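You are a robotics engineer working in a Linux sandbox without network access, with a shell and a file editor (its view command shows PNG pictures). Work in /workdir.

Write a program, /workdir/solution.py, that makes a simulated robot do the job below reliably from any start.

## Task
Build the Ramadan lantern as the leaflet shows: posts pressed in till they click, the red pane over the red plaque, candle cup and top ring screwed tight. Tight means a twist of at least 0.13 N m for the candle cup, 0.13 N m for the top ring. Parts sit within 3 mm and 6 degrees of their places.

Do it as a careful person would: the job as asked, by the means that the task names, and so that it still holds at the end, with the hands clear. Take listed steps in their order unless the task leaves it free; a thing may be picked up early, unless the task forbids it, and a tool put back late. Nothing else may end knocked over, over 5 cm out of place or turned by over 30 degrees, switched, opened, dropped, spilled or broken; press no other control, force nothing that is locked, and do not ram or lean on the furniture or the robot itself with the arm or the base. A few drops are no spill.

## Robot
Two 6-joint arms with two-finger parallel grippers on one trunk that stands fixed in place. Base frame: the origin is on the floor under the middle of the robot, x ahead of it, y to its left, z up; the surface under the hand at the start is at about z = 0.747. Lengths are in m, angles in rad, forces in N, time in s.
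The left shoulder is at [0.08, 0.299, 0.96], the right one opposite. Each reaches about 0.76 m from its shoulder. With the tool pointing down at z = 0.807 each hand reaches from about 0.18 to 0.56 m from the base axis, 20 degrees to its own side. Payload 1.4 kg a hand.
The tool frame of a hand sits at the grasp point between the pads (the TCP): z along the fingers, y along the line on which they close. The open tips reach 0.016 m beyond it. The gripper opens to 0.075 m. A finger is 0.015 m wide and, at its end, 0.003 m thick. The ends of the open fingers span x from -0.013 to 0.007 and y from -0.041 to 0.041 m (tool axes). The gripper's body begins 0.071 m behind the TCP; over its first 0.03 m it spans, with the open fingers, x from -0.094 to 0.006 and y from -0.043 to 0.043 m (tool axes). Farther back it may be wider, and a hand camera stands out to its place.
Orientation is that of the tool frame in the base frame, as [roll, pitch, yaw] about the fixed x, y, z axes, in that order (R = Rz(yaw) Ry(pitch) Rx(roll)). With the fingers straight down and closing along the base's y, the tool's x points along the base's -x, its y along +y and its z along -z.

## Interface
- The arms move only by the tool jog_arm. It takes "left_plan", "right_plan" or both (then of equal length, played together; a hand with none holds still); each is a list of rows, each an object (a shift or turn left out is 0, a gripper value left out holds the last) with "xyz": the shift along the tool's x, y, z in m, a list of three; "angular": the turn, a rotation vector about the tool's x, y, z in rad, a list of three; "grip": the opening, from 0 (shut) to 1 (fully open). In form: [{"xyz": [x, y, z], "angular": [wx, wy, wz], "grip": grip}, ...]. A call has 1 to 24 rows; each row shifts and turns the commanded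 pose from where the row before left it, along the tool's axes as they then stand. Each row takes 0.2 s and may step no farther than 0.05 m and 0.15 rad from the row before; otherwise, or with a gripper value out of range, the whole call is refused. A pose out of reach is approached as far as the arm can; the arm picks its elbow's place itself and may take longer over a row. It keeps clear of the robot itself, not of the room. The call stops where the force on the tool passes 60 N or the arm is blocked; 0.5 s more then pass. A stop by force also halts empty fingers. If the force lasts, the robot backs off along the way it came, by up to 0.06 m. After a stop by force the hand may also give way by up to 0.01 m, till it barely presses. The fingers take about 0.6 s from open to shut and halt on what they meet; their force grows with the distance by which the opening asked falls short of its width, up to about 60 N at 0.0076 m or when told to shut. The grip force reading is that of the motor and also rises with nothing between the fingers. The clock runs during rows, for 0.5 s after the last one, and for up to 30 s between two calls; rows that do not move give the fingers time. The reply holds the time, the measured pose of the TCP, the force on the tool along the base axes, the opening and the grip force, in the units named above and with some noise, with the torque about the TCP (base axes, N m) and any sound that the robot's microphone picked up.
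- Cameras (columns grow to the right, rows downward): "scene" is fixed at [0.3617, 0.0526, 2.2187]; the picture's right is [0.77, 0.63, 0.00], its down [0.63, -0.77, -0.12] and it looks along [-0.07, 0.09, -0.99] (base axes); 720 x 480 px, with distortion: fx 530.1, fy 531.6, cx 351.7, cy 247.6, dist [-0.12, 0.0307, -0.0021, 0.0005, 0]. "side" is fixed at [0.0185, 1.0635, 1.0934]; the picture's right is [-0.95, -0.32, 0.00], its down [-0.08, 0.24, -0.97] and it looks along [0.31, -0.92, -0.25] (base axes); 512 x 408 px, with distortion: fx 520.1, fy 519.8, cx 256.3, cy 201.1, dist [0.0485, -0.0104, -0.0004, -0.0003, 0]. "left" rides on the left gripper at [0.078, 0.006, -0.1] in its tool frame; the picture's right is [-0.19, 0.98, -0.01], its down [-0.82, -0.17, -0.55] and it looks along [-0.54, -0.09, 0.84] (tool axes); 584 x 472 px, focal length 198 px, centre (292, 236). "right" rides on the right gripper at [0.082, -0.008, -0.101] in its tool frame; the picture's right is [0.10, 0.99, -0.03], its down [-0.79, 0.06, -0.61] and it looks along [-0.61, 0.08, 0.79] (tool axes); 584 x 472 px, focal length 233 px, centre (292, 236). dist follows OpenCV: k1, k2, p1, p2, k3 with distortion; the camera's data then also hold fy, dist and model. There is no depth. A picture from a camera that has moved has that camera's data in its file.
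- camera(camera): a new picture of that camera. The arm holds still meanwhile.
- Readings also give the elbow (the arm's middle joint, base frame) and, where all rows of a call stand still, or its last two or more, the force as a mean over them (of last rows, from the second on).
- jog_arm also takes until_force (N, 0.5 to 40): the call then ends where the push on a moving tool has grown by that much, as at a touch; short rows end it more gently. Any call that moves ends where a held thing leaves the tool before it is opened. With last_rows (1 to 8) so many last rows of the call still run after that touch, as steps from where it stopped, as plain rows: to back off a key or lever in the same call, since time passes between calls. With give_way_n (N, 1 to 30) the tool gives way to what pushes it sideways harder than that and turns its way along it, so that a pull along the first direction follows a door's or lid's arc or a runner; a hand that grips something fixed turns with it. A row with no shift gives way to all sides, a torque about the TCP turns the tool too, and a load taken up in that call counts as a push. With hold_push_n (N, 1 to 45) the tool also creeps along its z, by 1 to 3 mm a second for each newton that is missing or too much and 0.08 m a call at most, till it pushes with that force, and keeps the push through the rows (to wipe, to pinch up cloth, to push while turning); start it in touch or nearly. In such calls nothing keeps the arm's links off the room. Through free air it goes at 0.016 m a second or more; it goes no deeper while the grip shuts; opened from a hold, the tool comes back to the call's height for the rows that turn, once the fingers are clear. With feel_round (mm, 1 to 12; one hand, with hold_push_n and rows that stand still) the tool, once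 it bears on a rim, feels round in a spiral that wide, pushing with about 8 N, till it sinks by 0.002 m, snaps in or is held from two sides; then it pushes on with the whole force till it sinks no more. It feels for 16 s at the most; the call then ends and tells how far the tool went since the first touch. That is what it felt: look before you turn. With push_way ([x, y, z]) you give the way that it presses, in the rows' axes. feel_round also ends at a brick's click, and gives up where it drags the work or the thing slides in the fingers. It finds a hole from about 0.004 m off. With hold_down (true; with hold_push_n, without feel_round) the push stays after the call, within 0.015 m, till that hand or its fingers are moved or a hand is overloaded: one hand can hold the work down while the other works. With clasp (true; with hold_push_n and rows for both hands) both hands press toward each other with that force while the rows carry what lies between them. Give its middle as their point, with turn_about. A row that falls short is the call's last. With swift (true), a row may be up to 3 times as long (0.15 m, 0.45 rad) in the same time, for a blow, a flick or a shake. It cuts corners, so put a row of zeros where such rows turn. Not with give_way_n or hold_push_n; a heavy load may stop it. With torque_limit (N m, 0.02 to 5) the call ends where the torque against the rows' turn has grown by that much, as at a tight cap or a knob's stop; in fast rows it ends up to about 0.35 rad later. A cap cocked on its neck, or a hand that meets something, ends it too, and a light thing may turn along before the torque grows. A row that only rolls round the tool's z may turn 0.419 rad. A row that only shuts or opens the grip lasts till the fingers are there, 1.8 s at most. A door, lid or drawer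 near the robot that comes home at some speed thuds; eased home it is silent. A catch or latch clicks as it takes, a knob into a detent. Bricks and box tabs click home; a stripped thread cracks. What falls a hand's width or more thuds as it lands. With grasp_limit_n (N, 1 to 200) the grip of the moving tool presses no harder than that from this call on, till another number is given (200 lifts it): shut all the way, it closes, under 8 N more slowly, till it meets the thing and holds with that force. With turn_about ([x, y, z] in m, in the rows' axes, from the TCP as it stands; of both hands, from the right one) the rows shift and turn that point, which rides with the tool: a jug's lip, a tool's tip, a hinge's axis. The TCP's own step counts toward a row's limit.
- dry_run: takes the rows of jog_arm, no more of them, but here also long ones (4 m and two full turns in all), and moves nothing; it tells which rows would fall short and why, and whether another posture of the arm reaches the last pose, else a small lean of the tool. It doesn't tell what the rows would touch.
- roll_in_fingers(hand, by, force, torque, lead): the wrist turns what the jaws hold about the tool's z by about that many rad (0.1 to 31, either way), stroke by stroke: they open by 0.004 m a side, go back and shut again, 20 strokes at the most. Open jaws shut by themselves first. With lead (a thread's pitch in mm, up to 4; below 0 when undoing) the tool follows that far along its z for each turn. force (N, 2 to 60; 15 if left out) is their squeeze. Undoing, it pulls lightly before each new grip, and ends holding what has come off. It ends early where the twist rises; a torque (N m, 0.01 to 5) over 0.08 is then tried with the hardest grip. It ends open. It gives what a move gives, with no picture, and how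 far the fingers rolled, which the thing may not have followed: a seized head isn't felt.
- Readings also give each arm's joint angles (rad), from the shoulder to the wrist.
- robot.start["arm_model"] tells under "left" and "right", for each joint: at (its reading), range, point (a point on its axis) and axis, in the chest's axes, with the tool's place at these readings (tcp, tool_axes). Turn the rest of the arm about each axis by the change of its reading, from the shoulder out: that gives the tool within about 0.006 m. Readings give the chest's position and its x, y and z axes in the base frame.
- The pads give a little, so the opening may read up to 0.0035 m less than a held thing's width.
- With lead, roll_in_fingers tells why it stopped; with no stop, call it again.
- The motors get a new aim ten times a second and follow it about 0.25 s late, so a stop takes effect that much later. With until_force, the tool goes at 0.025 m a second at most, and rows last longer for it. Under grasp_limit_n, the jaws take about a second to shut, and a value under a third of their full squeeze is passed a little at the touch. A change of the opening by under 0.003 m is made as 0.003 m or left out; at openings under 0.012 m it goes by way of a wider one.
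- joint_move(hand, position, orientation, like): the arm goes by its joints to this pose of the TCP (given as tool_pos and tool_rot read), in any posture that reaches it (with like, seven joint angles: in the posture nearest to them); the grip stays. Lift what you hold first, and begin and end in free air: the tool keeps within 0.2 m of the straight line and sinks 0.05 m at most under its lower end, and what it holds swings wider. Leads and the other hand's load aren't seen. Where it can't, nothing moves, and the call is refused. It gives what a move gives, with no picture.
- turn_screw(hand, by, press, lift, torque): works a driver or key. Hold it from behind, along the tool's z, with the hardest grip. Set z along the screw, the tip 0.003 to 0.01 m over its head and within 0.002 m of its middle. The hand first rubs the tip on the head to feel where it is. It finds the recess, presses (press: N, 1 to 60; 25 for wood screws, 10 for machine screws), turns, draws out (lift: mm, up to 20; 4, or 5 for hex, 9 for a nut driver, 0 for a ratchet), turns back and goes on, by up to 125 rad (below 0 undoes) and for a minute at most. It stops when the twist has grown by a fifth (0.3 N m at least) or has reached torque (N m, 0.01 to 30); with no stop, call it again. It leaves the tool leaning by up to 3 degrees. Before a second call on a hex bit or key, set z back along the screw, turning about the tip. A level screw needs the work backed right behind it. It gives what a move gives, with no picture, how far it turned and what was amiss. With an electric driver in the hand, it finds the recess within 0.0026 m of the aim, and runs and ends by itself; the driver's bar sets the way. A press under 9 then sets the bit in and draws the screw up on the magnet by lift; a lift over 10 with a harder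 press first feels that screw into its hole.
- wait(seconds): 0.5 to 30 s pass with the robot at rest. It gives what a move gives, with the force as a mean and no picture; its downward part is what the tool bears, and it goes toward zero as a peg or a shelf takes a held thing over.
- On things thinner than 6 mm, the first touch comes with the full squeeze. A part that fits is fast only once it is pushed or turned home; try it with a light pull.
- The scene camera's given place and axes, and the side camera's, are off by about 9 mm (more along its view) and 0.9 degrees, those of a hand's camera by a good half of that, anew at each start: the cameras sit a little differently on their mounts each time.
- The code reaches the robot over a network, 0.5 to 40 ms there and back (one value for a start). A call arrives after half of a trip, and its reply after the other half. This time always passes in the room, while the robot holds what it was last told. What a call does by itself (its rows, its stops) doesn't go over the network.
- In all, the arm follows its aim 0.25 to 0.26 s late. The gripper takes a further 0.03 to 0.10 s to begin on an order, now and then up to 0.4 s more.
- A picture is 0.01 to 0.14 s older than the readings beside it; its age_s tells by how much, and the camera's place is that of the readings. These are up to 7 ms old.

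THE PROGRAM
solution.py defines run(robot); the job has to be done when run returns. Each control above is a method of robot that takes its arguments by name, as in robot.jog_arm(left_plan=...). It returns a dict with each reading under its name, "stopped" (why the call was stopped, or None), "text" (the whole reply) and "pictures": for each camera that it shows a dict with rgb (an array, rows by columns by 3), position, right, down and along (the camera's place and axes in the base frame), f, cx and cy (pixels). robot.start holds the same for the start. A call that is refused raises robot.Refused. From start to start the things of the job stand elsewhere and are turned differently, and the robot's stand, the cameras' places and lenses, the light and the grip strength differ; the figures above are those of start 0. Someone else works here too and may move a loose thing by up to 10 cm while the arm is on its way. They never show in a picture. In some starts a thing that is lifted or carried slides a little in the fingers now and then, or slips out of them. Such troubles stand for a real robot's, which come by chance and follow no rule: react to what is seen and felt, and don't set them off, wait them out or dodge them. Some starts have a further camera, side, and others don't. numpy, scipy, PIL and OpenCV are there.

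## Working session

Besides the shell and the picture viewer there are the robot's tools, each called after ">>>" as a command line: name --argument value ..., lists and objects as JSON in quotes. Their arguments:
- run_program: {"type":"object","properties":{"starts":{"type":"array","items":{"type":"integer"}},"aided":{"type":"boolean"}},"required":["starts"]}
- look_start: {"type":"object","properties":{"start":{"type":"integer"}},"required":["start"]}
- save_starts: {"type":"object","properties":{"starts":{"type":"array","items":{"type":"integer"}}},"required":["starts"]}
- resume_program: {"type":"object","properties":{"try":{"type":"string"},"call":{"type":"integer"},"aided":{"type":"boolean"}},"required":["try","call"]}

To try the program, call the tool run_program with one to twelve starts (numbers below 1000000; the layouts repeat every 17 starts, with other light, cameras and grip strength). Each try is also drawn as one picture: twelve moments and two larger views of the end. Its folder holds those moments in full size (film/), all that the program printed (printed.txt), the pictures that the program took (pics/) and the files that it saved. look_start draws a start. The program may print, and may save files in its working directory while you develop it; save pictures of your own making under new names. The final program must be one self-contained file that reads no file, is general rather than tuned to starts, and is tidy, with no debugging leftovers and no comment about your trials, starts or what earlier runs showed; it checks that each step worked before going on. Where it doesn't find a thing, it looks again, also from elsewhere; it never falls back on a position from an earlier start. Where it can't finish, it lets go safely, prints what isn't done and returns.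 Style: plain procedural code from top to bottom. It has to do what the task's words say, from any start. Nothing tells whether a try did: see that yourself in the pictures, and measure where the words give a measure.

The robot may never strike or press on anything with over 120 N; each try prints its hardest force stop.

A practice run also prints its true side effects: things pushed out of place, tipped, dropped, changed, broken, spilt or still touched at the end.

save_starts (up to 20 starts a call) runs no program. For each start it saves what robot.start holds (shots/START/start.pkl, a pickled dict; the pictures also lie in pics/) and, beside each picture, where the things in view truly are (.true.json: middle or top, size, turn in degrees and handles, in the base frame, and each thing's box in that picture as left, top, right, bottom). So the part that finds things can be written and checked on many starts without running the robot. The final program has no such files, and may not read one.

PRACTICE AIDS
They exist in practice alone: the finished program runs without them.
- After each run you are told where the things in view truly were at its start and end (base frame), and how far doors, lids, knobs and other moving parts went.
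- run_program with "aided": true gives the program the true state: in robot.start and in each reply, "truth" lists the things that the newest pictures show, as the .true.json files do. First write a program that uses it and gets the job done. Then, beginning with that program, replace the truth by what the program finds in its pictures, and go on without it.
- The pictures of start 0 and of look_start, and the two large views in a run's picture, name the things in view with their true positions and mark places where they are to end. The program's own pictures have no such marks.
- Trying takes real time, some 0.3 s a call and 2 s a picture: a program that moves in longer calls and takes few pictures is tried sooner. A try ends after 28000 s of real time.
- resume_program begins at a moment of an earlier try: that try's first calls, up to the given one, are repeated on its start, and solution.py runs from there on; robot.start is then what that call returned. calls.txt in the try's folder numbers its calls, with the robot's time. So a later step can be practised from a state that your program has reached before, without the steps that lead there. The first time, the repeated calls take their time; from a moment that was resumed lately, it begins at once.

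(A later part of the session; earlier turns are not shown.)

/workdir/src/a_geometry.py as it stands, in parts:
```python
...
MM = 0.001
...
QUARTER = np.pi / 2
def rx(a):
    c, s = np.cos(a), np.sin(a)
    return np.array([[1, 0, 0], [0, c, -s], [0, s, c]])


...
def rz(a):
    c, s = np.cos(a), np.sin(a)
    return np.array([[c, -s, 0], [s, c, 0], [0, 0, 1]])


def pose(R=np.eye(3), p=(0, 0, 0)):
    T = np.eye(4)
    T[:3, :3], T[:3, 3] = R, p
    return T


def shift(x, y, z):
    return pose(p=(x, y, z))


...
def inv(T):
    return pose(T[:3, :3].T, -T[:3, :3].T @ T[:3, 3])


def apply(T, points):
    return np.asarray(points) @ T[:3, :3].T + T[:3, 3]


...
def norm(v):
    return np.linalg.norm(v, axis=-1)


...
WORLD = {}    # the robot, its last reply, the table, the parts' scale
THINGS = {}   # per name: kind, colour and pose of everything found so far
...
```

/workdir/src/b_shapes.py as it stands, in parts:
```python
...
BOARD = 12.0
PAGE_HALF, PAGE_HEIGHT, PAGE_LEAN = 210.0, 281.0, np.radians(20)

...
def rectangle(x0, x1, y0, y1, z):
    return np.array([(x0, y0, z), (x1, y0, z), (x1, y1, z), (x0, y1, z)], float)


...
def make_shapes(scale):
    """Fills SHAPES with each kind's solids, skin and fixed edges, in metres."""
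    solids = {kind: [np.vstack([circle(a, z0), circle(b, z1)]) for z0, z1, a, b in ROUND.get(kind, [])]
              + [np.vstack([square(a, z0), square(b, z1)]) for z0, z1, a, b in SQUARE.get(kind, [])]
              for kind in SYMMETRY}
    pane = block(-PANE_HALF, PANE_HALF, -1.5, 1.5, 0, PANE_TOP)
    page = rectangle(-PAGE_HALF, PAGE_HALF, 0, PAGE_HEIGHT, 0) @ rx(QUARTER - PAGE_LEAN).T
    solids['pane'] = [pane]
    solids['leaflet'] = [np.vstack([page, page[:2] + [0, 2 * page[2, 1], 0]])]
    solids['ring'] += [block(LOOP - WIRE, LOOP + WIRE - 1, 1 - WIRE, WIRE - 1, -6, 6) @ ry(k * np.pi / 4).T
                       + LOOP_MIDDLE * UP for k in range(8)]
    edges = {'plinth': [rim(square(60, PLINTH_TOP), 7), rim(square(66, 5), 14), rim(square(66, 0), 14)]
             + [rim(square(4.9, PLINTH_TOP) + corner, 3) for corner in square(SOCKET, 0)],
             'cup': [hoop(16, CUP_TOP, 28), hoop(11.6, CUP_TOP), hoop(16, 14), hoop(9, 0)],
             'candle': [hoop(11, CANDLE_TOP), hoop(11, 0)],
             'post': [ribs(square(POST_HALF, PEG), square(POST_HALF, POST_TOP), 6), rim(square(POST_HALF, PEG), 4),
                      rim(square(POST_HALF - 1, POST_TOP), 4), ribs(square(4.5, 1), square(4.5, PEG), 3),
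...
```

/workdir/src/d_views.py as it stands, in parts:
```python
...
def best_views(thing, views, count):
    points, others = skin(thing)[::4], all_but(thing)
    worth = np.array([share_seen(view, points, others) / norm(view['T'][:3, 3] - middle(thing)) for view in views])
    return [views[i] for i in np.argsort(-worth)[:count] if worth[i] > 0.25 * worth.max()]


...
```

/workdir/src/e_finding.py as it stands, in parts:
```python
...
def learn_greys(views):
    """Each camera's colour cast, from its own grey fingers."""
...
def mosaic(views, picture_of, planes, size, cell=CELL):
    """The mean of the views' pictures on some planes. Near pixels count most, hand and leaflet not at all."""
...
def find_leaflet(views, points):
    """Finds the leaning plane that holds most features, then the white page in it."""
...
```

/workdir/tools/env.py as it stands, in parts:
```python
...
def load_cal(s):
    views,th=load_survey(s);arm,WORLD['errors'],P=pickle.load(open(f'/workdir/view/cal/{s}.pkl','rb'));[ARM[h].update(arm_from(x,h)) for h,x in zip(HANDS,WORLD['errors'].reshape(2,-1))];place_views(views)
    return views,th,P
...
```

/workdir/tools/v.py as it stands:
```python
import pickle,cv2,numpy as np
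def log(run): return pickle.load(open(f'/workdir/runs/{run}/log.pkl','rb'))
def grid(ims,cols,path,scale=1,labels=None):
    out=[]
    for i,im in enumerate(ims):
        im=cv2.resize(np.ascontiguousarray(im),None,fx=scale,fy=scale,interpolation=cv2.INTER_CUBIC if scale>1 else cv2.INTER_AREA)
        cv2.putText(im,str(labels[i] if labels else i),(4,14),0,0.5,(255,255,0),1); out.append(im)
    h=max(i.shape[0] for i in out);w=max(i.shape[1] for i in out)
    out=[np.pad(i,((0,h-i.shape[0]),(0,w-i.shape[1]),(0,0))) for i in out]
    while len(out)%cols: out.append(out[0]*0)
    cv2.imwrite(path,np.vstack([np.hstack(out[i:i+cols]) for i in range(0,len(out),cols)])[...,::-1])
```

```bash
cd /workdir && cat src/e_finding.py; cat dev/y1.py tools/env.py tools/det.py
```

```text
# ---------------------------------------------------------------- finding things by colour and shape

CELL = 0.003
WHOLE_TABLE = np.array([[-0.12, -0.65], [0.9, 0.92]])
PANE_COLOURS = ('red', 'green', 'blue', 'yellow')


def learn_greys(views):
    """Each camera's colour cast, from its own grey fingers."""
    for hand in HANDS:
        own = [view for view in views if view['hand'] == hand]
        fingers = cv2.erode(1 - beside_gripper(own[0], 1), np.ones((25, 25), np.uint8)) > 0
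        grey = np.median([np.median(view['rgb'][fingers], axis=0) / np.median(view['rgb'][fingers]) for view in own], 0)
        ARM[hand]['grey'] = (grey / grey.mean()).astype(np.float32)


def likeness(view, colour):
    """How much each pixel looks like a colour, from 0 to 1."""
    r, g, b = np.log(view['rgb'] / ARM[view['hand']]['grey'] + 6).transpose(2, 0, 1)
    if colour == 'red':
        value = np.minimum(r - g - 0.4, 2 * (r - g) - 1.15 * (r - b)) / 0.5
    elif colour == 'green':
        value = (g - np.maximum(r, b + 0.1)) / 0.3
    elif colour == 'blue':
        value = (b - g - 0.3) / 0.4
    elif colour == 'white':
        value = np.exp(np.minimum(r, b)) / 200
    elif colour == 'warm':
        value = (r - b) / 0.25
    else:
        value = np.minimum(r - b - 0.45, 4 * (0.66 * (r - b) - r + g)) / 0.9
    return np.clip(value, 0, 1)


def seen_on(plane, size, cell, view, picture):
    """A picture as it falls on a plane; rows run along the plane's x, columns along its y."""
    P = (inv(view['T']) @ plane)[:3]
    H = np.array([[view['f'], 0, CENTRE[0]], [0, view['f'], CENTRE[1]], [0, 0, 1]]) @ (P[:, [1, 0, 3]] * [cell, cell, 1])
    flat = cv2.warpPerspective(picture, H, (size[1], size[0]), flags=cv2.INTER_LINEAR | cv2.WARP_INVERSE_MAP)
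    flat[H[2, 0] * np.arange(size[1]) + H[2, 1] * np.arange(size[0])[:, None] + H[2, 2] < 0.02] = 0
    return flat


def mosaic(views, picture_of, planes, size, cell=CELL):
    """The mean of the views' pictures on some planes. Near pixels count most, hand and leaflet not at all."""
    total = None
    coarse = np.indices((59, 73))[::-1].reshape(2, -1).T * 8 + 3.5
    for view in views:
        way = rays(view, coarse)
        level = abs(planes[0][2, 2]) > 0.9
        nearness = np.exp(-0.7 * (norm(way[:, :2]) / np.maximum(-way[:, 2], 0.01)) ** 2) if level else way[:, 0] ** 0
        weight = cv2.resize(nearness.reshape(59, 73).astype(np.float32), SIZE) * beside_gripper(view, 3)
        if level and 'leaflet' in THINGS:
            behind = hidden(view['T'][:3, 3] + 2 * way, view['T'][:3, 3], solids_of([THINGS['leaflet']]))
            weight *= cv2.resize((~behind).reshape(59, 73).astype(np.float32), SIZE)
        weighted = np.dstack([np.atleast_3d(picture_of(view)) * weight[..., None], weight]).astype(np.float32)
        if total is None:
            total = np.zeros((len(planes), *size, weighted.shape[2]), np.float32)
        below = apply(inv(planes[0]), view['T'][:3, 3])[:2]
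        low, high = np.clip((below + [[-0.5], [0.5]]) / cell, 0, size).astype(int)
        for plane, part in zip(planes, total[:, low[0]:high[0], low[1]:high[1]]):
            if part.size:
                part += seen_on(plane @ shift(*low * cell, 0), high - low, cell, view, weighted)
    return total[..., :-1] / (total[..., -1:] + 0.02)


def area(box, height):
    """The corner and the size in cells of a level grid at a height over the table."""
    return np.r_[box[0], WORLD['table'] + height], ((box[1] - box[0]) / CELL).astype(int)


def box_around(point, reach):
    return point[:2] + np.array([[-reach], [reach]])


def colour_volume(views, colour, box, heights):
    corner, size = area(box, 0)
    planes = [shift(*corner + height * UP) for height in heights]
    return mosaic(views, lambda view: np.sqrt(likeness(view, colour)), planes, size)[..., 0]


def level_edges(views, box, height):
    """The level edges at a height, as complex numbers: twice the angle of the edge's normal, and as their
    length how well the views agree on it."""
    corner, size = area(box, height)
    plane = shift(*corner - [CELL / 4, CELL / 4, 0])
    total, count = 0, 0.7
    for view in views:
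        both = seen_on(plane, 2 * size, CELL / 2, view, np.dstack([view['rgb'], beside_gripper(view, 3)]))
        free, flat = cv2.erode(both[..., 3], np.ones((5, 5), np.uint8)), np.sqrt(both[..., :3] + np.float32(4))
        twice = ((cv2.Sobel(flat, -1, 0, 1) + 1j * cv2.Sobel(flat, -1, 1, 0)) ** 2).sum(2)
        total, count = total + free * twice / (np.abs(twice) + 4), count + free
    return (total / count).reshape(size[0], 2, size[1], 2).mean((1, 3))


def resting(kind, lying):
    """A part's pose on a level top, with its middle over the origin."""
    thing = {'kind': kind, 'T': pose(rx(lying * np.radians(104 if kind == 'ring' else 90)))}
    return shift(*-middle(thing)[:2], -skin(thing)[:, 2].min()) @ thing['T']


def best_cells(values, count):
    return np.column_stack(np.unravel_index(np.argsort(-values.ravel())[:count], values.shape))


def look_up(grid, cells, offsets):
    strides = np.array(grid.strides) // grid.itemsize
    return grid.ravel().take((cells @ strides[-2:])[:, None] + offsets.round().astype(int) @ strides, mode='clip')


def scores_by_body(kind, lying, volume):
    """Rows of score, cell, height and turn: how far a part there is full of its colour and the space round it not."""
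    rest = {'kind': kind, 'T': resting(kind, lying)}
    cloud = np.random.default_rng(0).uniform(skin(rest).min(0) - [0.02, 0.02, 0], skin(rest).max(0) + 0.02, (20000, 3))
    cloud = cloud[cloud[:, 2] > 0.1 * cloud[:, 2].max()]
    gap = distance(cloud, solids_of([rest]))
    inside, around = cloud[(gap < 0) & (gap > -0.008)][:90], cloud[(gap > 0.006) & (gap < 0.016)][:130]
    layer = volume[int((inside[:, 2].mean() + 0.009) / (2 * CELL))]
    width = 2 * int(np.ptp(inside[:, :2], axis=0).min() / CELL / 2) + 1
    cells = best_cells(cv2.blur(layer, (width, width)) - cv2.blur(layer, (2 * width + 5, 2 * width + 5)), 2500)
    turns = np.arange(24) * np.pi / 12 if lying else np.arange(9 if SYMMETRY[kind] else 1) * np.pi / 18
    rows, root = [], np.sqrt(volume)
    for turn in turns:
        for height in (0, BOARD * WORLD['mm']):
            fill, halo = (look_up(root, cells, (points @ rz(turn).T + height * UP)[:, [2, 0, 1]] / CELL / [2, 1, 1])
                          for points in (inside, around))
            score = fill.mean(1) - np.square(np.square(halo)).mean(1) ** 0.25
            rows.append(np.c_[score, cells, np.tile([height, turn], (len(cells), 1))])
    return np.vstack(rows)


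def scores_by_rim(kind, colour, views, box):
    """The same for a standing pane or candle, from its top edge and the colour just under it."""
    mm, rows = WORLD['mm'], []
    marks = edge([-PANE_HALF, 0, PANE_TOP], [PANE_HALF, 0, PANE_TOP], 3) if kind == 'pane' else hoop(11, CANDLE_TOP)
    for height in (0, BOARD * mm):
        top = height + marks[0, 2] * mm
        edges, tint = level_edges(views, box, top), colour_volume(views, colour, box, [top - 3 * mm])[0]
        cells = best_cells(cv2.blur(np.abs(edges), (3, 3) if kind == 'pane' else (9, 9)) * tint ** 2, 2000)
        for turn in np.arange(48 if kind == 'pane' else 1) * np.pi / 48:
            offsets, along = (marks[:, :3] @ rz(turn).T)[:, :2] * mm / CELL, marks[:, 3:] @ rz(turn).T
            met = (-look_up(edges, cells, offsets) * (along[:, 0] - 1j * along[:, 1]) ** 2).real.mean(1)
            score = met * look_up(tint, cells, 0.7 * offsets).mean(1) ** (1 if kind == 'pane' else 3)
            rows.append(np.c_[score, cells, np.tile([height, turn], (len(cells), 1))])
    return np.vstack(rows)


def settle(thing, views):
    """Fits a thing that is known only roughly, from several turns; returns the share of its edges that was met."""
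    views, start, kind, tried = best_views(thing, views, 8), thing['T'], thing['kind'], []
    lean = {'roof': 5, 'ring': 15, 'plinth': 1}.get(kind, 0.3)
    for turn in {'post': (0, 0.4, 0.8, 1.2), 'ring': (0, 0.35, -0.35)}.get(kind, (0,)):
        thing['T'] = about(middle({**thing, 'T': start}), rz(turn)) @ start
        reaches = (8, 6, 4, 3, 2) if kind in ('plinth', 'roof') else (4, 3, 2)
        tried.append((fit([thing], views[:5], (6, 6, 6, lean, lean, 15), reaches)[0], thing['T']))
    thing['T'] = max(tried, key=lambda pair: pair[0])[1]
    return fit([thing], views, (4, 4, 4, lean, lean, 10))[0]


def search(name, kind, colour, views, box, rows, lying=False):
    """Tries the best-scoring poses that no other thing takes up, and notes the one that fits best."""
    corner, best = area(box, 0)[0], (0.0, None)
    THINGS.pop(name, None)
    taken, tries, first = solids_of(THINGS.values()), 0, None
    while len(rows) and tries < 5 and best[0] < 0.6:
        row = rows[rows[:, 0].argmax()]
        rows = rows[norm(rows[:, 1:3] - row[1:3]) * CELL > 0.015]
        thing = {'name': name, 'kind': kind, 'colour': colour,
                 'T': pose(rz(row[4]), corner + row[1:4] * [CELL, CELL, 1]) @ resting(kind, lying)}
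        if distance(middle(thing)[None], taken)[0] > 0.008:
            first = row[0] if first is None else first
            if best[0] > 0.3 and row[0] < 0.5 * first:
                break
            tries, score = tries + 1, settle(thing, views)
            note('   try', name, row[0], middle(thing) * 1000, score, level=2)  # DEV
            best = max(best, (score, thing), key=lambda pair: pair[0])
    if best[0] > 0.25:
        THINGS[name] = best[1]
        THINGS[name]['score'] = best[0]  # DEV
    return name in THINGS


def colour_of(name):
    return {'candle': 'white'}.get(name, name if name in PANE_COLOURS else 'brass')


def kind_of(name):
    return 'pane' if name in PANE_COLOURS else name.split()[0]


def nearest_views(views, point, count):
    seeing = [view for view in views if share_seen(view, point[None], [])]
    return sorted(seeing, key=lambda view: norm(view['T'][:3, 3] - point))[:count]


def find_parts(names, views, box):
    """Looks for some parts within a box on the table; returns the names of those that it misses."""
    brass = None
    for name in names:
        kind, colour = kind_of(name), colour_of(name)
        if colour == 'brass':
            if brass is None:
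                brass = colour_volume(views, colour, box, np.arange(27) * 2 * CELL) ** 3
            search(name, kind, colour, views, box, scores_by_body(kind, kind == 'ring', brass), kind == 'ring')
        else:
            near = nearest_views(views, np.r_[box.mean(0), WORLD['table'] + 0.06], 14) or views
            search(name, kind, colour, views, box, scores_by_rim(kind, colour, near, box))
    return [name for name in names if name not in THINGS]


def find_leaflet(views, points):
    """Finds the leaning plane that holds most features, then the white page in it."""
    points = points[(np.abs(points[:, 2] - WORLD['table'] - 0.15) < 0.12) & (norm(points[:, :2]) < 1.1)]
    best = (0, None)
    for turn in np.radians(np.arange(-170, -10, 0.5)):
        R = rz(turn) @ rx(QUARTER - PAGE_LEAN)
        depth = points @ R[:, 2]
        close = np.exp(-((depth - depth[:, None]) / 0.004) ** 2)
        if close.sum(1).max() > best[0]:
            best = (close.sum(1).max(), pose(R, np.average(points, 0, close[close.sum(1).argmax()])))
    plane = best[1] @ shift(-0.45, -0.3, 0)
    white = mosaic(views, lambda view: likeness(view, 'white'), [plane], np.array([300, 200]))[0, ..., 0]
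    cell = best_cells(cv2.blur(white, (round(PAGE_HEIGHT * MM / CELL), round(2 * PAGE_HALF * MM / CELL))), 1)[0]
    T = plane @ shift(*cell * CELL - [0, PAGE_HEIGHT * MM / 2], 0) @ pose(rx(PAGE_LEAN - QUARTER))
    leaflet = THINGS['leaflet'] = {'name': 'leaflet', 'kind': 'leaflet', 'T': T}
    return fit([leaflet], best_views(leaflet, views, 12), (10, 10, 10, 1, 1, 2), (10, 6, 4, 2))[0]


def level_on_plinth(views):
    """Takes the parts' size from the plinth, and turns the frame so that the plinth stands level in it."""
    plinth = THINGS['plinth']
    for _ in range(3):
        growth = fit([plinth], best_views(plinth, views, 20), (4, 4, 4, 2, 2, 3), (3, 2), growth=0.05)[1]
        make_shapes(WORLD['mm'] / MM * (1 + growth))
    motion = about(plinth['T'][:3, 3], rotmat(np.cross(plinth['T'][:3, 2], UP)))
    for holder, key in [(arm, 'base') for arm in ARM.values()] + [(thing, 'T') for thing in THINGS.values()]:
        holder[key] = motion @ holder[key]
    place_views(views)
    WORLD['table'] = plinth['T'][2, 3]


def where_panes_stand(views):
    """A box round the place that shows most red, green and blue at the height of the panes."""
    tints = [colour_volume(views, colour, WHOLE_TABLE, [0.1])[0] ** 3 for colour in PANE_COLOURS[:3]]
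    cell = best_cells(sum(np.sqrt(cv2.GaussianBlur(tint, (0, 0), 25)) for tint in tints), 1)[0]
    return box_around(WHOLE_TABLE[0] + cell * CELL, 0.3)


import pickle
def read_pose(hand):
    reply = WORLD['reply']
    return pose(Rotation.from_euler('xyz', reply[hand + '_tool_rot']).as_matrix(), reply[hand + '_tool_pos'])
def lens_pose(picture):
    u, _, vt = np.linalg.svd(np.column_stack([picture['right'], picture['down'], picture['along']]))
    return pose(u @ vt, picture['position'])
def swing(hand, q):
    A = ARM[hand]['aim']; qa = inverse(hand, A)
    for n in range(1, 200):
        ps = [forward(hand, qa + (q - qa) * k / n) for k in range(1, n + 1)]
        D = [inv(a) @ b for a, b in zip([A] + ps, ps)]
        rows = [{'xyz': d[:3, 3].tolist(), 'angular': rotvec(d[:3, :3]).tolist()} for d in D]
        if all(norm(r['xyz']) < 0.045 and norm(r['angular']) < 0.14 for r in rows): break
    rows += [{'xyz': [0, 0, 0]}] * 2
    for i in range(0, len(rows), 24):
        r = WORLD['reply'] = WORLD['robot'].jog_arm(**{hand + '_plan': rows[i:i + 24]})
        if r['stopped'] or 'out of reach' in r['text']:
            print('STOP', hand, r['stopped'], [v for k, v in r.items() if 'out of reach' in k]); ARM[hand]['aim'] = read_pose(hand); return
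    ARM[hand]['aim'] = ps[-1]
def survey_poses(hand):
    poses = []
    first, last = (1.35, -0.85) if hand == 'left' else (-0.6, 1.0)
    for i, heading in enumerate(np.linspace(first, last, 22)):
        far, high, tilt, lean, roll = (0.5 + i * np.array([0.618, 0.414, 0.732, 0.449, 0.16])) % 1
        R = pointing(heading, 0.65 * tilt) @ rx(0.9 * lean - 0.45) @ rz(1.6 * np.sin(2 * np.pi * roll))
        for reach in np.arange(0.26 + 0.08 * far + 0.05 * tilt, 0.2, -0.02):
            T = pose(R, FOOT[hand] + rz(heading) @ [reach, 0, 0.09 * high - 0.005])
            if joints_for(hand, T, 0.06) is not None:
                poses.append(T)
                break
    return poses
def run(robot):
    WORLD.update(robot=robot, reply=robot.start); views = []
    for h in HANDS:
        ARM[h] = {'base': np.eye(4), 'tip': np.eye(4), 'offset': np.zeros(6), 'flex': np.zeros(6), 'aim': read_pose(h), 'bracket': inv(read_pose(h)) @ lens_pose(robot.start['pictures'][h])}
    park = {h: joints_for(h, pose(pointing(a, 0.3), FOOT[h] + rz(a) @ [0.27, 0, 0.06])) for h, a in (('left', 0.9), ('right', -0.7))}
    for h in HANDS: swing(h, park[h])
    for h in HANDS:
        for T in survey_poses(h):
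            swing(h, joints_for(h, T)); r = robot.camera(camera=h); p = r['pictures'][h]
            views.append({'hand': h, 'q': inverse(h, lens_pose(p) @ inv(ARM[h]['bracket'])), 'rgb': p['rgb'], 'f': p['f'], 'width': WORLD['reply'][h + '_width'], 'truth': r.get('truth')})
        swing(h, park[h])
    pickle.dump((ARM, views), open('survey.pkl', 'wb'))
import os
os.environ['OPENBLAS_NUM_THREADS']='1'
import sys,glob,pickle,time
sys.path.insert(0,'/workdir/tools')
from v import grid
for f in sorted(glob.glob('/workdir/src/*.py')): exec(compile(open(f).read(),f,'exec'))
cv2.setNumThreads(1)
np.set_printoptions(precision=2,suppress=True,linewidth=200)
VERB=[1]
def note(*a,level=1):
    if level<=VERB[0]: print(*[round(float(x),3) if isinstance(x,(float,np.floating)) else x for x in a])
def short(n): return n.replace('lantern ', '').replace(' glass pane', '').replace('corner ', '').replace('candle cup', 'cup').replace('top ', '')
def load_survey(s):
    arm,views=pickle.load(open(sorted(glob.glob(f'/workdir/runs/*_start{s}/survey.pkl'))[0],'rb'))
    ARM.clear();SHAPES.clear();THINGS.clear();WORLD.clear();ARM.update(arm);WORLD['errors']=np.zeros(48)
    for h in HANDS: ARM[h].update(arm_from(np.zeros(24),h))
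    place_views(views);make_shapes(1.0)
    th={}
    for v in views: v['hands']=np.zeros((0,FACES,4))
    for v in views:
        for t in v.pop('truth') or []:
            L=th.setdefault(short(t['name']),[])
            if all(norm(np.array(t['centre'])-u['centre'])>0.01 for u in L): L.append(t)
    return views,th
def load_cal(s):
    views,th=load_survey(s);arm,WORLD['errors'],P=pickle.load(open(f'/workdir/view/cal/{s}.pkl','rb'));[ARM[h].update(arm_from(x,h)) for h,x in zip(HANDS,WORLD['errors'].reshape(2,-1))];place_views(views)
    return views,th,P
def draw(v,things,zoom=4,pad=14,size=360):
    M=[]
    for t in things:
        o=outline(t['kind'],apply(inv(t['T']),v['T'][:3,3]));M.append(apply(t['T'],o[:,:3]))
    M=np.vstack(M);ok=~hidden(M,v['T'][:3,3],np.vstack([solids_of(things),in_the_way(v,all_but(*things))]))
    uv=project(v,M);a=np.clip(uv.min(0)-pad,0,[570,460]).astype(int);b=np.clip(uv.max(0)+pad,a+8,[584,472]).astype(int)
    zoom=size/max(b-a)
    im=cv2.resize((255*(v['rgb'][a[1]:b[1],a[0]:b[0]]/255.)**0.8).astype(np.uint8),None,fx=zoom,fy=zoom,interpolation=cv2.INTER_CUBIC)
    for p in (uv[ok]-a+0.5)*zoom-0.5:
        if np.abs(p).max()<5000: cv2.circle(im,tuple(np.round(p*16).astype(int)),12,(0,255,255),-1,cv2.LINE_AA,4)
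    return im[::-1,::-1]
exec(open('/workdir/tools/env.py').read())
VERB[0]=int(os.environ.get('V',1))
for s in map(int,sys.argv[1:]):
    views,th,P=load_cal(s);learn_greys(views);t=[time.time()];WORLD['table']=0.75
    sc=find_leaflet(views,P);THINGS['leaflet']['score']=sc
    find_parts(['plinth'],views,WHOLE_TABLE);level_on_plinth(views);t.append(time.time())
    miss=find_parts(['roof','post 1','post 2','post 3','post 4','cup','ring'],views,WHOLE_TABLE);t.append(time.time())
    miss+=find_parts([*PANE_COLOURS,'candle'],views,where_panes_stand(views));t.append(time.time())
    names=[n for n in THINGS if n.split()[0] in th and n!='leaflet'];A=np.array([middle(THINGS[n]) for n in names]);W=np.eye(4)
    for it in range(4):
        TT=[min(th[n.split()[0]],key=lambda t:norm(apply(W,a)-t['centre'])) for n,a in zip(names,A)];B=np.array([t['centre'] for t in TT])
        w=norm(apply(W,A)-B)<[0.05,0.02,0.01,0.006][it];a,b=A[w].mean(0),B[w].mean(0)
        R=Rotation.align_vectors(np.r_[B[w]-b,[UP*9]],np.r_[A[w]-a,[UP*9]])[0].as_matrix();W=pose(R,b-R@a)
    out=[]
    for n,a,tt in zip(names,A,TT):
        k=THINGS[n]['kind'];dy=np.degrees(wrap(bearing((W@THINGS[n]['T'])[:3,0])-np.radians(tt['yaw']),2*np.pi/SYMMETRY[k])) if SYMMETRY[k] else 0
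        e=(apply(W,a)-tt['centre'])*1000
        out.append(f"{n[:2]} {THINGS[n]['score']*100:.0f}"+(f"[{e[0]:.0f} {e[1]:.0f} {e[2]:.0f} y{dy:.0f}]" if np.abs(e).max()>2 or abs(dy)>3 else ''))
    print(s,np.diff(t).round(),f"lf {sc:.2f} s {WORLD['mm']*1000/(th['plinth'][0]['size'][0]/0.132):.3f}",miss,' '.join(out),flush=True)
    pickle.dump((ARM,WORLD,THINGS,W),open(f'view/cal/d{s}.pkl','wb'))
grid([draw(v,[t],size=300) for n,t in THINGS.items() if n not in('post 2','post 3','post 4','blue') for v in best_views(t,views,3)[::2]],6,'view/a.png')
```

```bash
cd /workdir && (python3 tools/det.py 0 2 4 6 8 10 12 14 16 > view/da.txt 2>&1 & python3 tools/det.py 1 3 5 7 9 11 13 15 > view/db.txt 2>&1; wait; cat view/da.txt view/db.txt | sort -n)
```

```text
                                             ~~~~~~~~~~~~~~~^^^^^^^
             ~~~~~~^^^^^^^^^^
    find_parts(['plinth'],views,WHOLE_TABLE);level_on_plinth(views);t.append(time.time())
    plinth = THINGS['plinth']
  File "/workdir/src/e_finding.py", line 231, in level_on_plinth
  File "/workdir/tools/det.py", line 6, in <module>
0 [ 9. 10.  9.] lf 0.45 s 1.043 [] pl 40[1 -3 5 y0] ro 40[68 209 15 y-19] po 60[1 -0 -3 y-3] po 54[-2 1 -1 y12] po 49[0 -0 -6 y19] po 42[0 2 -0 y-21] cu 67[-1 -1 8 y0] ri 28[6 105 15 y-65] re 37[6 -749 -8 y-68] gr 41[-44 -402 11 y8] bl 30[308 -640 6 y34] ye 40[-81 -221 10 y-6] ca 39[448 -475 -8 y0]
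KeyError: 'plinth'
Traceback (most recent call last):
1 [7. 8. 7.] lf 0.49 s 0.998 [] pl 69 ro 68 po 65 po 66 po 69 po 69 cu 78 ri 72 re 55 gr 63 bl 63 ye 66 ca 66
2 [ 8. 10.  5.] lf 0.27 s 0.999 ['green', 'blue', 'candle'] pl 72 ro 31[115 269 -10 y-16] po 60 po 60 po 53[0 0 -2 y-17] po 52[-1 1 2 y-7] cu 69 ri 28[-70 105 -2 y-31] re 34[-778 651 -15 y-86] ye 30[-461 789 -15 y-29]
3 [7. 8. 8.] lf 0.28 s 0.996 [] pl 86[-1 -1 -4 y-0] ro 80[-1 -0 3 y0] po 75 po 63 po 64[-2 2 -2 y12] po 60 cu 80 ri 63 re 56 gr 59 bl 71 ye 80 ca 73
4 [7. 8. 7.] lf 0.14 s 0.995 [] pl 54[0 0 -3 y-0] ro 77[-1 1 3 y-0] po 61 po 63 po 62[3 -1 -1 y-17] po 54[0 -0 -1 y4] cu 75 ri 69 re 79 gr 65[-2 1 -1 y-1] bl 67 ye 75 ca 69[-3 -0 2 y0]
5 [ 7. 10.  5.] lf 0.05 s 1.061 ['green', 'blue', 'candle'] pl 41[-0 10 -8 y-0] ro 38[210 247 1 y18] po 40[1 -1 -2 y-14] po 37[-0 1 1 y13] po 36 po 35[-1 -0 -0 y-7] cu 29[31 -441 3 y0] ri 30[273 694 -32 y-26] re 26[-806 699 -26 y86] ye 26[-480 949 -2 y15]
6 [8. 9. 7.] lf 0.14 s 0.999 [] pl 57 ro 67[-0 -1 2 y-0] po 60[5 -0 3 y38] po 54[0 -0 -2 y-8] po 53[-3 1 -4 y16] po 59[-5 14 -14 y-8] cu 69 ri 54[1 -0 -3 y-2] re 54[-1 1 2 y0] gr 60 bl 72 ye 50 ca 58
7 [8. 8. 7.] lf 0.26 s 0.999 [] pl 73 ro 70[-1 -1 4 y-0] po 66[-0 -1 -3 y-2] po 74 po 56[0 1 -1 y11] po 49[0 1 1 y-32] cu 76[2 -0 -3 y0] ri 73[1 0 -3 y-0] re 62 gr 57[0 0 2 y0] bl 64 ye 63[0 -0 3 y0] ca 59[-2 -0 2 y0]
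8 [7. 8. 7.] lf 0.17 s 0.998 [] pl 59 ro 78 po 62 po 61[1 -0 -16 y-1] po 67[-0 1 -4 y7] po 67 cu 77 ri 37[-75 -206 8 y-25] re 67 gr 69 bl 65 ye 71 ca 75
9 [7. 9. 7.] lf 0.21 s 0.994 [] pl 78[-1 -2 -4 y-0] ro 74 po 51 po 45[2 1 -2 y-6] po 40[4 -1 -14 y-6] po 37[-4 3 -3 y-0] cu 63 ri 58 re 68 gr 65 bl 66 ye 71 ca 68
10 [8. 8. 4.] lf 0.32 s 0.996 ['green', 'candle'] pl 74 ro 76[0 1 4 y1] po 74 po 75 po 67[-1 1 -8 y0] po 75 cu 79 ri 68 re 33[-884 729 -12 y-86] bl 30[-817 709 -8 y88] ye 34[-486 998 -13 y-14]
11 [8. 8. 3.] lf 0.18 s 0.997 ['green', 'yellow', 'candle'] pl 63 ro 74[0 2 4 y0] po 61 po 61 po 69 po 45[-0 -1 -0 y-15] cu 70 ri 61[-0 -1 -1 y-4] re 29[-793 761 -27 y72] bl 35[-691 761 3 y83]
12 [8. 8. 7.] lf 0.31 s 0.984 [] pl 53[-1 0 -3 y-0] ro 76 po 66[1 -2 -2 y1] po 59[-1 -1 -1 y17] po 59[0 -3 -0 y-8] po 44[2 -5 1 y-22] cu 71 ri 61[-1 -2 2 y3] re 63[0 2 -0 y1] gr 66[1 3 -1 y-0] bl 64[-0 2 2 y-1] ye 68[0 3 -0 y0] ca 60[-2 3 2 y0]
13 [8. 9. 4.] lf 0.53 s 0.987 ['candle'] pl 55[0 1 -4 y-0] ro 68[-0 1 3 y0] po 60 po 58 po 53 po 48[1 -0 -0 y-6] cu 62 ri 60 re 52[-749 660 -23 y84] gr 32[-497 936 6 y-8] bl 55[-969 620 7 y76] ye 47[-903 563 -8 y82]
15 [ 7. 10.  4.] lf 0.07 s 0.993 ['red', 'green', 'yellow', 'candle'] pl 75 ro 28[71 344 11 y-38] po 62 po 56 po 55 po 54[1 -1 -0 y-26] cu 64 ri 51[1 -0 -2 y-3] bl 27[-729 687 -15 y-80]
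```

```bash
cd /workdir && cat > tools/t1.py <<'E'
exec(open('/workdir/tools/env.py').read())
ims=[]
for s in map(int,sys.argv[1:]):
    views,th,P=load_cal(s);learn_greys(views);WORLD['table']=0.75
    sc=find_leaflet(views,P);L=THINGS['leaflet']
    plane=L['T']@pose(rx(QUARTER-PAGE_LEAN))@shift(-0.26,-0.04,0)
    im=mosaic(best_views(L,views,6),lambda v:v['rgb'],[plane],np.array([520,360]),0.001)[0].transpose(1,0,2)[::-1].astype(np.uint8).copy()
    cv2.rectangle(im,(50,360-40-281),(470,320),(0,255,255),1)
    cv2.putText(im,str(s),(5,20),0,0.7,(255,0,0),2)
    ims.append(im);print(s,sc,L['T'][:3,3],[(k,t['centre'],t['size'],t['yaw']) for k in th for t in th[k] if 'leaf' in k])
grid(ims,3,'view/a.png')
E
python3 tools/t1.py 0 1 2 4 5 15
```

```text
0 0.4456495598125928 [0.53 0.18 0.75] [('leaflet', [0.604, 0.169, 0.88], [0.42, 0.193, 0.265], -89.0)]
1 0.4908868230441706 [0.62 0.14 0.76] [('leaflet', [0.694, 0.135, 0.885], [0.42, 0.193, 0.265], -90.0)]
2 0.27166298549850515 [ 0.69 -0.    0.81] [('leaflet', [0.727, 0.0, 0.88], [0.42, 0.193, 0.265], -93.0)]
4 0.14317186185440167 [0.19 0.87 0.99] [('leaflet', [0.593, 0.598, 0.884], [0.42, 0.193, 0.265], -39.0)]
5 0.053593835552815765 [0.74 0.36 0.97] [('leaflet', [0.634, -0.095, 0.88], [0.42, 0.193, 0.265], -98.0)]
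15 0.07462669978014054 [0.69 0.4  0.99] [('leaflet', [0.675, 0.051, 0.877], [0.42, 0.193, 0.265], -94.0)]
```

View /workdir/view/a.png

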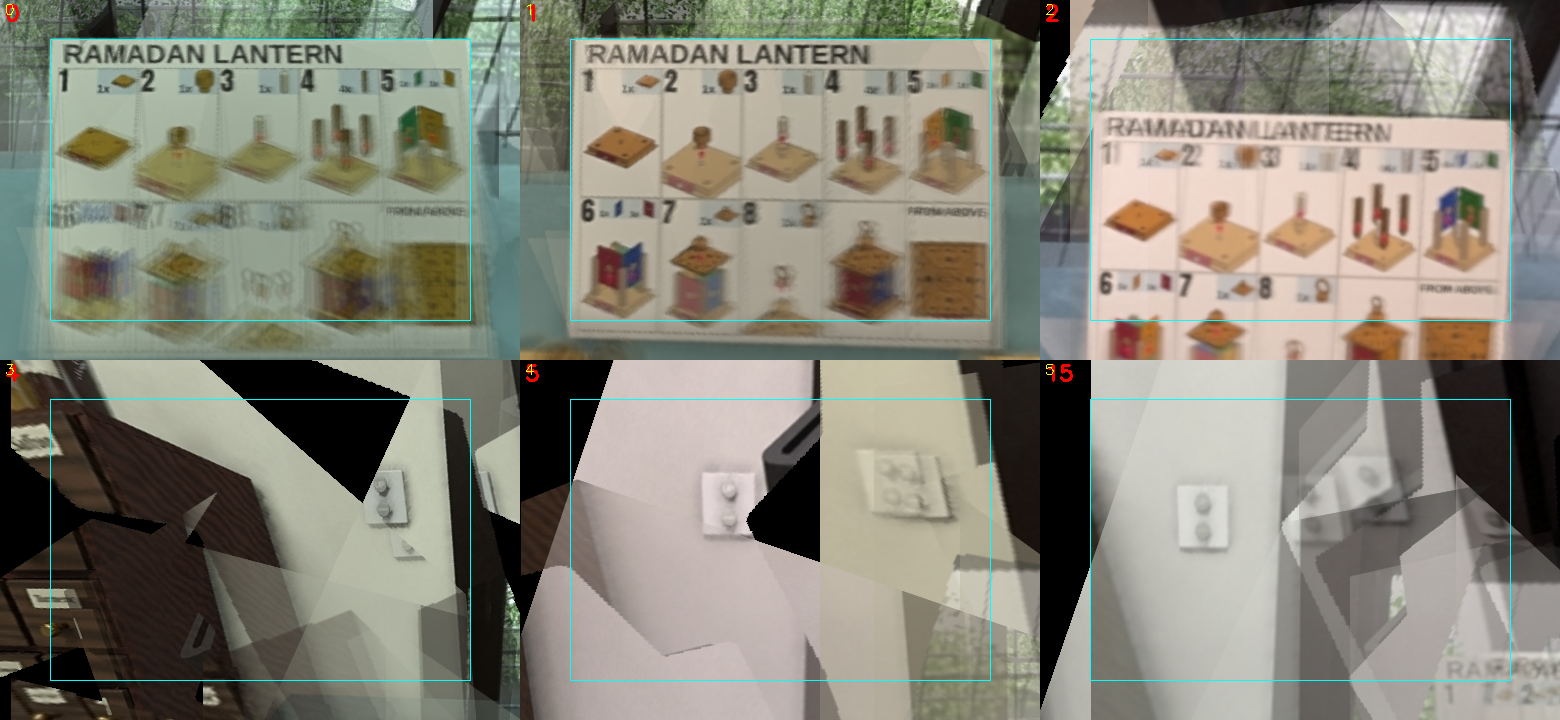

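```bash
cd /workdir && cat > tools/t2.py <<'E'
exec(open('/workdir/tools/env.py').read())
ims=[]
for s in range(17):
    views,th,P=load_cal(s);t=th['leaflet'][0]
    T=pose(rz(np.radians(t['yaw'])),t['centre']);Q=apply(inv(T),P);Q=Q[np.all(np.abs(Q)<[0.22,0.12,0.14],1)]
    best=(0,)
    for a in np.radians(np.arange(15,50,0.5)):
      for y in np.radians(np.arange(-6,6,0.5)):
        n=(rz(y)@rx(QUARTER-a))[:,2];d=Q@n;c=np.exp(-((d-d[:,None])/0.003)**2).sum(1)
        if len(c) and c.max()>best[0]: best=(c.max(),np.degrees(a),np.degrees(y),d[c.argmax()],np.abs(d-d[c.argmax()])<0.004)
    pl=th['plinth'][0]
    print(s,len(P),len(Q),np.array(best[:4]),Q[best[4]].min(0),Q[best[4]].max(0),t['centre'],t['size'],t['yaw'],apply(inv(T),pl['centre']),pl['centre'][2]-pl['size'][2]/2)
E
python3 tools/t2.py
```

```text
0 356 293 [274.62  30.5    2.     0.02] [-0.22 -0.11 -0.13] [0.19 0.04 0.12] [0.604, 0.169, 0.88] [0.42, 0.193, 0.265] -89.0 [ 0.04 -0.25 -0.12] 0.747
1 288 234 [198.8   30.5    0.     0.01] [-0.2  -0.09 -0.13] [0.19 0.05 0.11] [0.694, 0.135, 0.885] [0.42, 0.193, 0.265] -90.0 [-0.02 -0.24 -0.12] 0.7515000000000001
2 287 247 [227.11  31.5   -1.     0.  ] [-0.2  -0.09 -0.14] [0.2  0.06 0.11] [0.727, 0.0, 0.88] [0.42, 0.193, 0.265] -93.0 [-0.02 -0.26 -0.12] 0.7465
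3 400 266 [237.04  30.5    1.     0.03] [-0.21 -0.11 -0.13] [0.19 0.04 0.12] [0.589, 0.456, 0.873] [0.42, 0.193, 0.265] -50.0 [ 0.04 -0.25 -0.12] 0.741
4 310 167 [148.36  30.5    0.     0.01] [-0.19 -0.09 -0.13] [0.2  0.05 0.11] [0.593, 0.598, 0.884] [0.42, 0.193, 0.265] -39.0 [ 0.03 -0.2  -0.12] 0.751
5 279 218 [203.25  30.5   -3.5    0.03] [-0.18 -0.11 -0.12] [0.22 0.04 0.12] [0.634, -0.095, 0.88] [0.42, 0.193, 0.265] -98.0 [-0.07 -0.18 -0.12] 0.748
6 287 203 [180.86  30.5   -0.5    0.03] [-0.2  -0.1  -0.12] [0.19 0.04 0.12] [0.58, 0.557, 0.884] [0.42, 0.193, 0.265] -47.0 [-0.05 -0.29 -0.12] 0.7515000000000001
7 289 208 [180.28  30.5    1.     0.  ] [-0.21 -0.08 -0.13] [0.18 0.07 0.12] [0.719, 0.031, 0.879] [0.42, 0.193, 0.265] -92.0 [-0.09 -0.22 -0.12] 0.7465
8 293 181 [161.23  30.5    0.     0.02] [-0.2  -0.1  -0.13] [0.2  0.05 0.12] [0.557, 0.571, 0.891] [0.42, 0.193, 0.265] -47.0 [ 0.02 -0.29 -0.12] 0.7585000000000001
9 327 214 [193.65  31.    -1.     0.01] [-0.18 -0.1  -0.13] [0.21 0.05 0.11] [0.584, 0.562, 0.889] [0.42, 0.193, 0.265] -49.0 [ 0.05 -0.27 -0.12] 0.756
10 294 234 [218.87  31.    -3.5    0.02] [-0.17 -0.11 -0.14] [0.22 0.04 0.11] [0.665, -0.01, 0.889] [0.42, 0.193, 0.265] -90.0 [-0.01 -0.26 -0.12] 0.7565000000000001
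11 264 219 [202.83  31.5   -2.5    0.03] [-0.17 -0.11 -0.12] [0.21 0.03 0.12] [0.633, -0.12, 0.888] [0.42, 0.193, 0.265] -96.0 [-0.03 -0.25 -0.12] 0.7555000000000001Traceback (most recent call last):
  File "/workdir/tools/t2.py", line 4, in <module>
    views,th,P=load_cal(s);t=th['leaflet'][0]
                             ~~^^^^^^^^^^^
KeyError: 'leaflet'
```

```bash
cd /workdir && python3 - <<'E'
import re
s=open('src/b_shapes.py').read()
s=s.replace("PAGE_HALF, PAGE_HEIGHT, PAGE_LEAN = 210.0, 281.0, np.radians(20)","PAGE_HALF, PAGE_HEIGHT, PAGE_LEAN = 210.0, 300.0, np.radians(30.5)")
s=s.replace("page[:2] + [0, 2 * page[2, 1], 0]","page[:2] + [0, 195, 0]")
open('src/b_shapes.py','w').write(s)
s=open('src/e_finding.py').read()
a=s.index('def find_leaflet');b=s.index('def level_on_plinth')
s=s[:a]+'''def find_leaflet(views, points):
    """Finds the leaning plane that holds most features, and the page from how they spread in it."""
    points, best = points[(points[:, 2] > WORLD['table'] - 0.04) & (norm(points[:, :2]) < 1.1)], (0, None, None)
    for turn in np.radians(np.arange(-170, -10, 0.5)):
        R = rz(turn) @ rx(QUARTER - PAGE_LEAN)
        depth = points @ R[:, 2]
        close = np.exp(-((depth - depth[:, None]) / 0.004) ** 2)
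        if close.sum(1).max() > best[0]:
            best = (close.sum(1).max(), R, points[close[close.sum(1).argmax()] > 0.5] @ R)
    _, R, printed = best
    printed = printed[np.all(np.abs(printed - np.median(printed, 0)) < [0.3, 0.22, 1], axis=1)]
    low, high = np.percentile(printed, [2, 98], axis=0)
    foot = [(low[0] + high[0]) / 2, high[1] + 0.012 - PAGE_HEIGHT * MM, np.median(printed[:, 2])]
    leaflet = THINGS['leaflet'] = {'name': 'leaflet', 'kind': 'leaflet', 'T': pose(R @ rx(PAGE_LEAN - QUARTER), R @ foot)}
    WORLD['lf0'] = leaflet['T']  # DEV
    page = leaflet['T'] @ pose(rx(QUARTER - PAGE_LEAN))
    return fit([leaflet], best_views(leaflet, views, 12), (10, 10, 1, 0.2, 0.2, 1), (10, 6, 4, 2), page)[0]


'''+s[b:]
open('src/e_finding.py','w').write(s)
E
cat > tools/t1.py <<'E'
exec(open('/workdir/tools/env.py').read())
ims=[]
for s in map(int,sys.argv[1:]):
    views,th,P=load_cal(s);learn_greys(views);WORLD['table']=0.75
    sc=find_leaflet(views,P);L=THINGS['leaflet']
    plane=L['T']@pose(rx(QUARTER-PAGE_LEAN))@shift(-0.23,-0.02,0)
    im=mosaic(best_views(L,views,6),lambda v:v['rgb'],[plane],np.array([460,340]),0.001)[0].transpose(1,0,2)[::-1].astype(np.uint8).copy()
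    cv2.rectangle(im,(20,20),(440,320),(0,255,255),1)
    cv2.putText(im,str(s),(400,40),0,0.7,(255,0,0),2)
    ims.append(cv2.resize(im,None,fx=0.8,fy=0.8,interpolation=cv2.INTER_AREA));print(s,round(sc,2),L['T'][:3,3],(inv(WORLD['lf0'])@L['T'])[:3,3]*1000)
grid(ims,5,'view/a.png')
E
python3 tools/t1.py $(seq 0 16)
```

```text
0 0.88 [0.5  0.18 0.75] [ 8.25 -1.69 -3.23]
1 0.88 [0.6  0.14 0.75] [ 2.27 -0.39 -0.46]
2 0.82 [0.63 0.   0.74] [2.1  2.44 8.82]
3 0.91 [0.5  0.4  0.74] [0.22 1.21 0.38]
4 0.52 [0.53 0.51 0.72] [ 0.03 -2.41 -5.26]
5 0.67 [ 0.52 -0.1   0.75] [1.12 3.01 4.07]
6 0.89 [0.49 0.49 0.75] [0.23 3.04 5.15]
7 0.89 [0.64 0.04 0.74] [ 4.96 -2.67 -3.28]
8 0.91 [0.49 0.5  0.76] [-2.46  5.04  8.71]
9 0.87 [0.52 0.49 0.75] [-3.13  3.51  7.19]
10 0.9 [ 0.55 -0.04  0.75] [8.43 2.67 4.37]
11 0.68 [ 0.52 -0.12  0.75] [ 1.47 12.05 10.66]
12 0.62 [0.66 0.01 0.76] [ 8.24 15.   16.8 ]
13 0.85 [0.62 0.03 0.74] [1.9  2.34 3.89]
14 0.88 [0.57 0.09 0.74] [9.77 3.23 7.27]
15 0.83 [0.57 0.05 0.75] [1.58 3.02 4.02]
16 0.9 [0.58 0.04 0.74] [ 0.52 -0.95  1.8 ]
```

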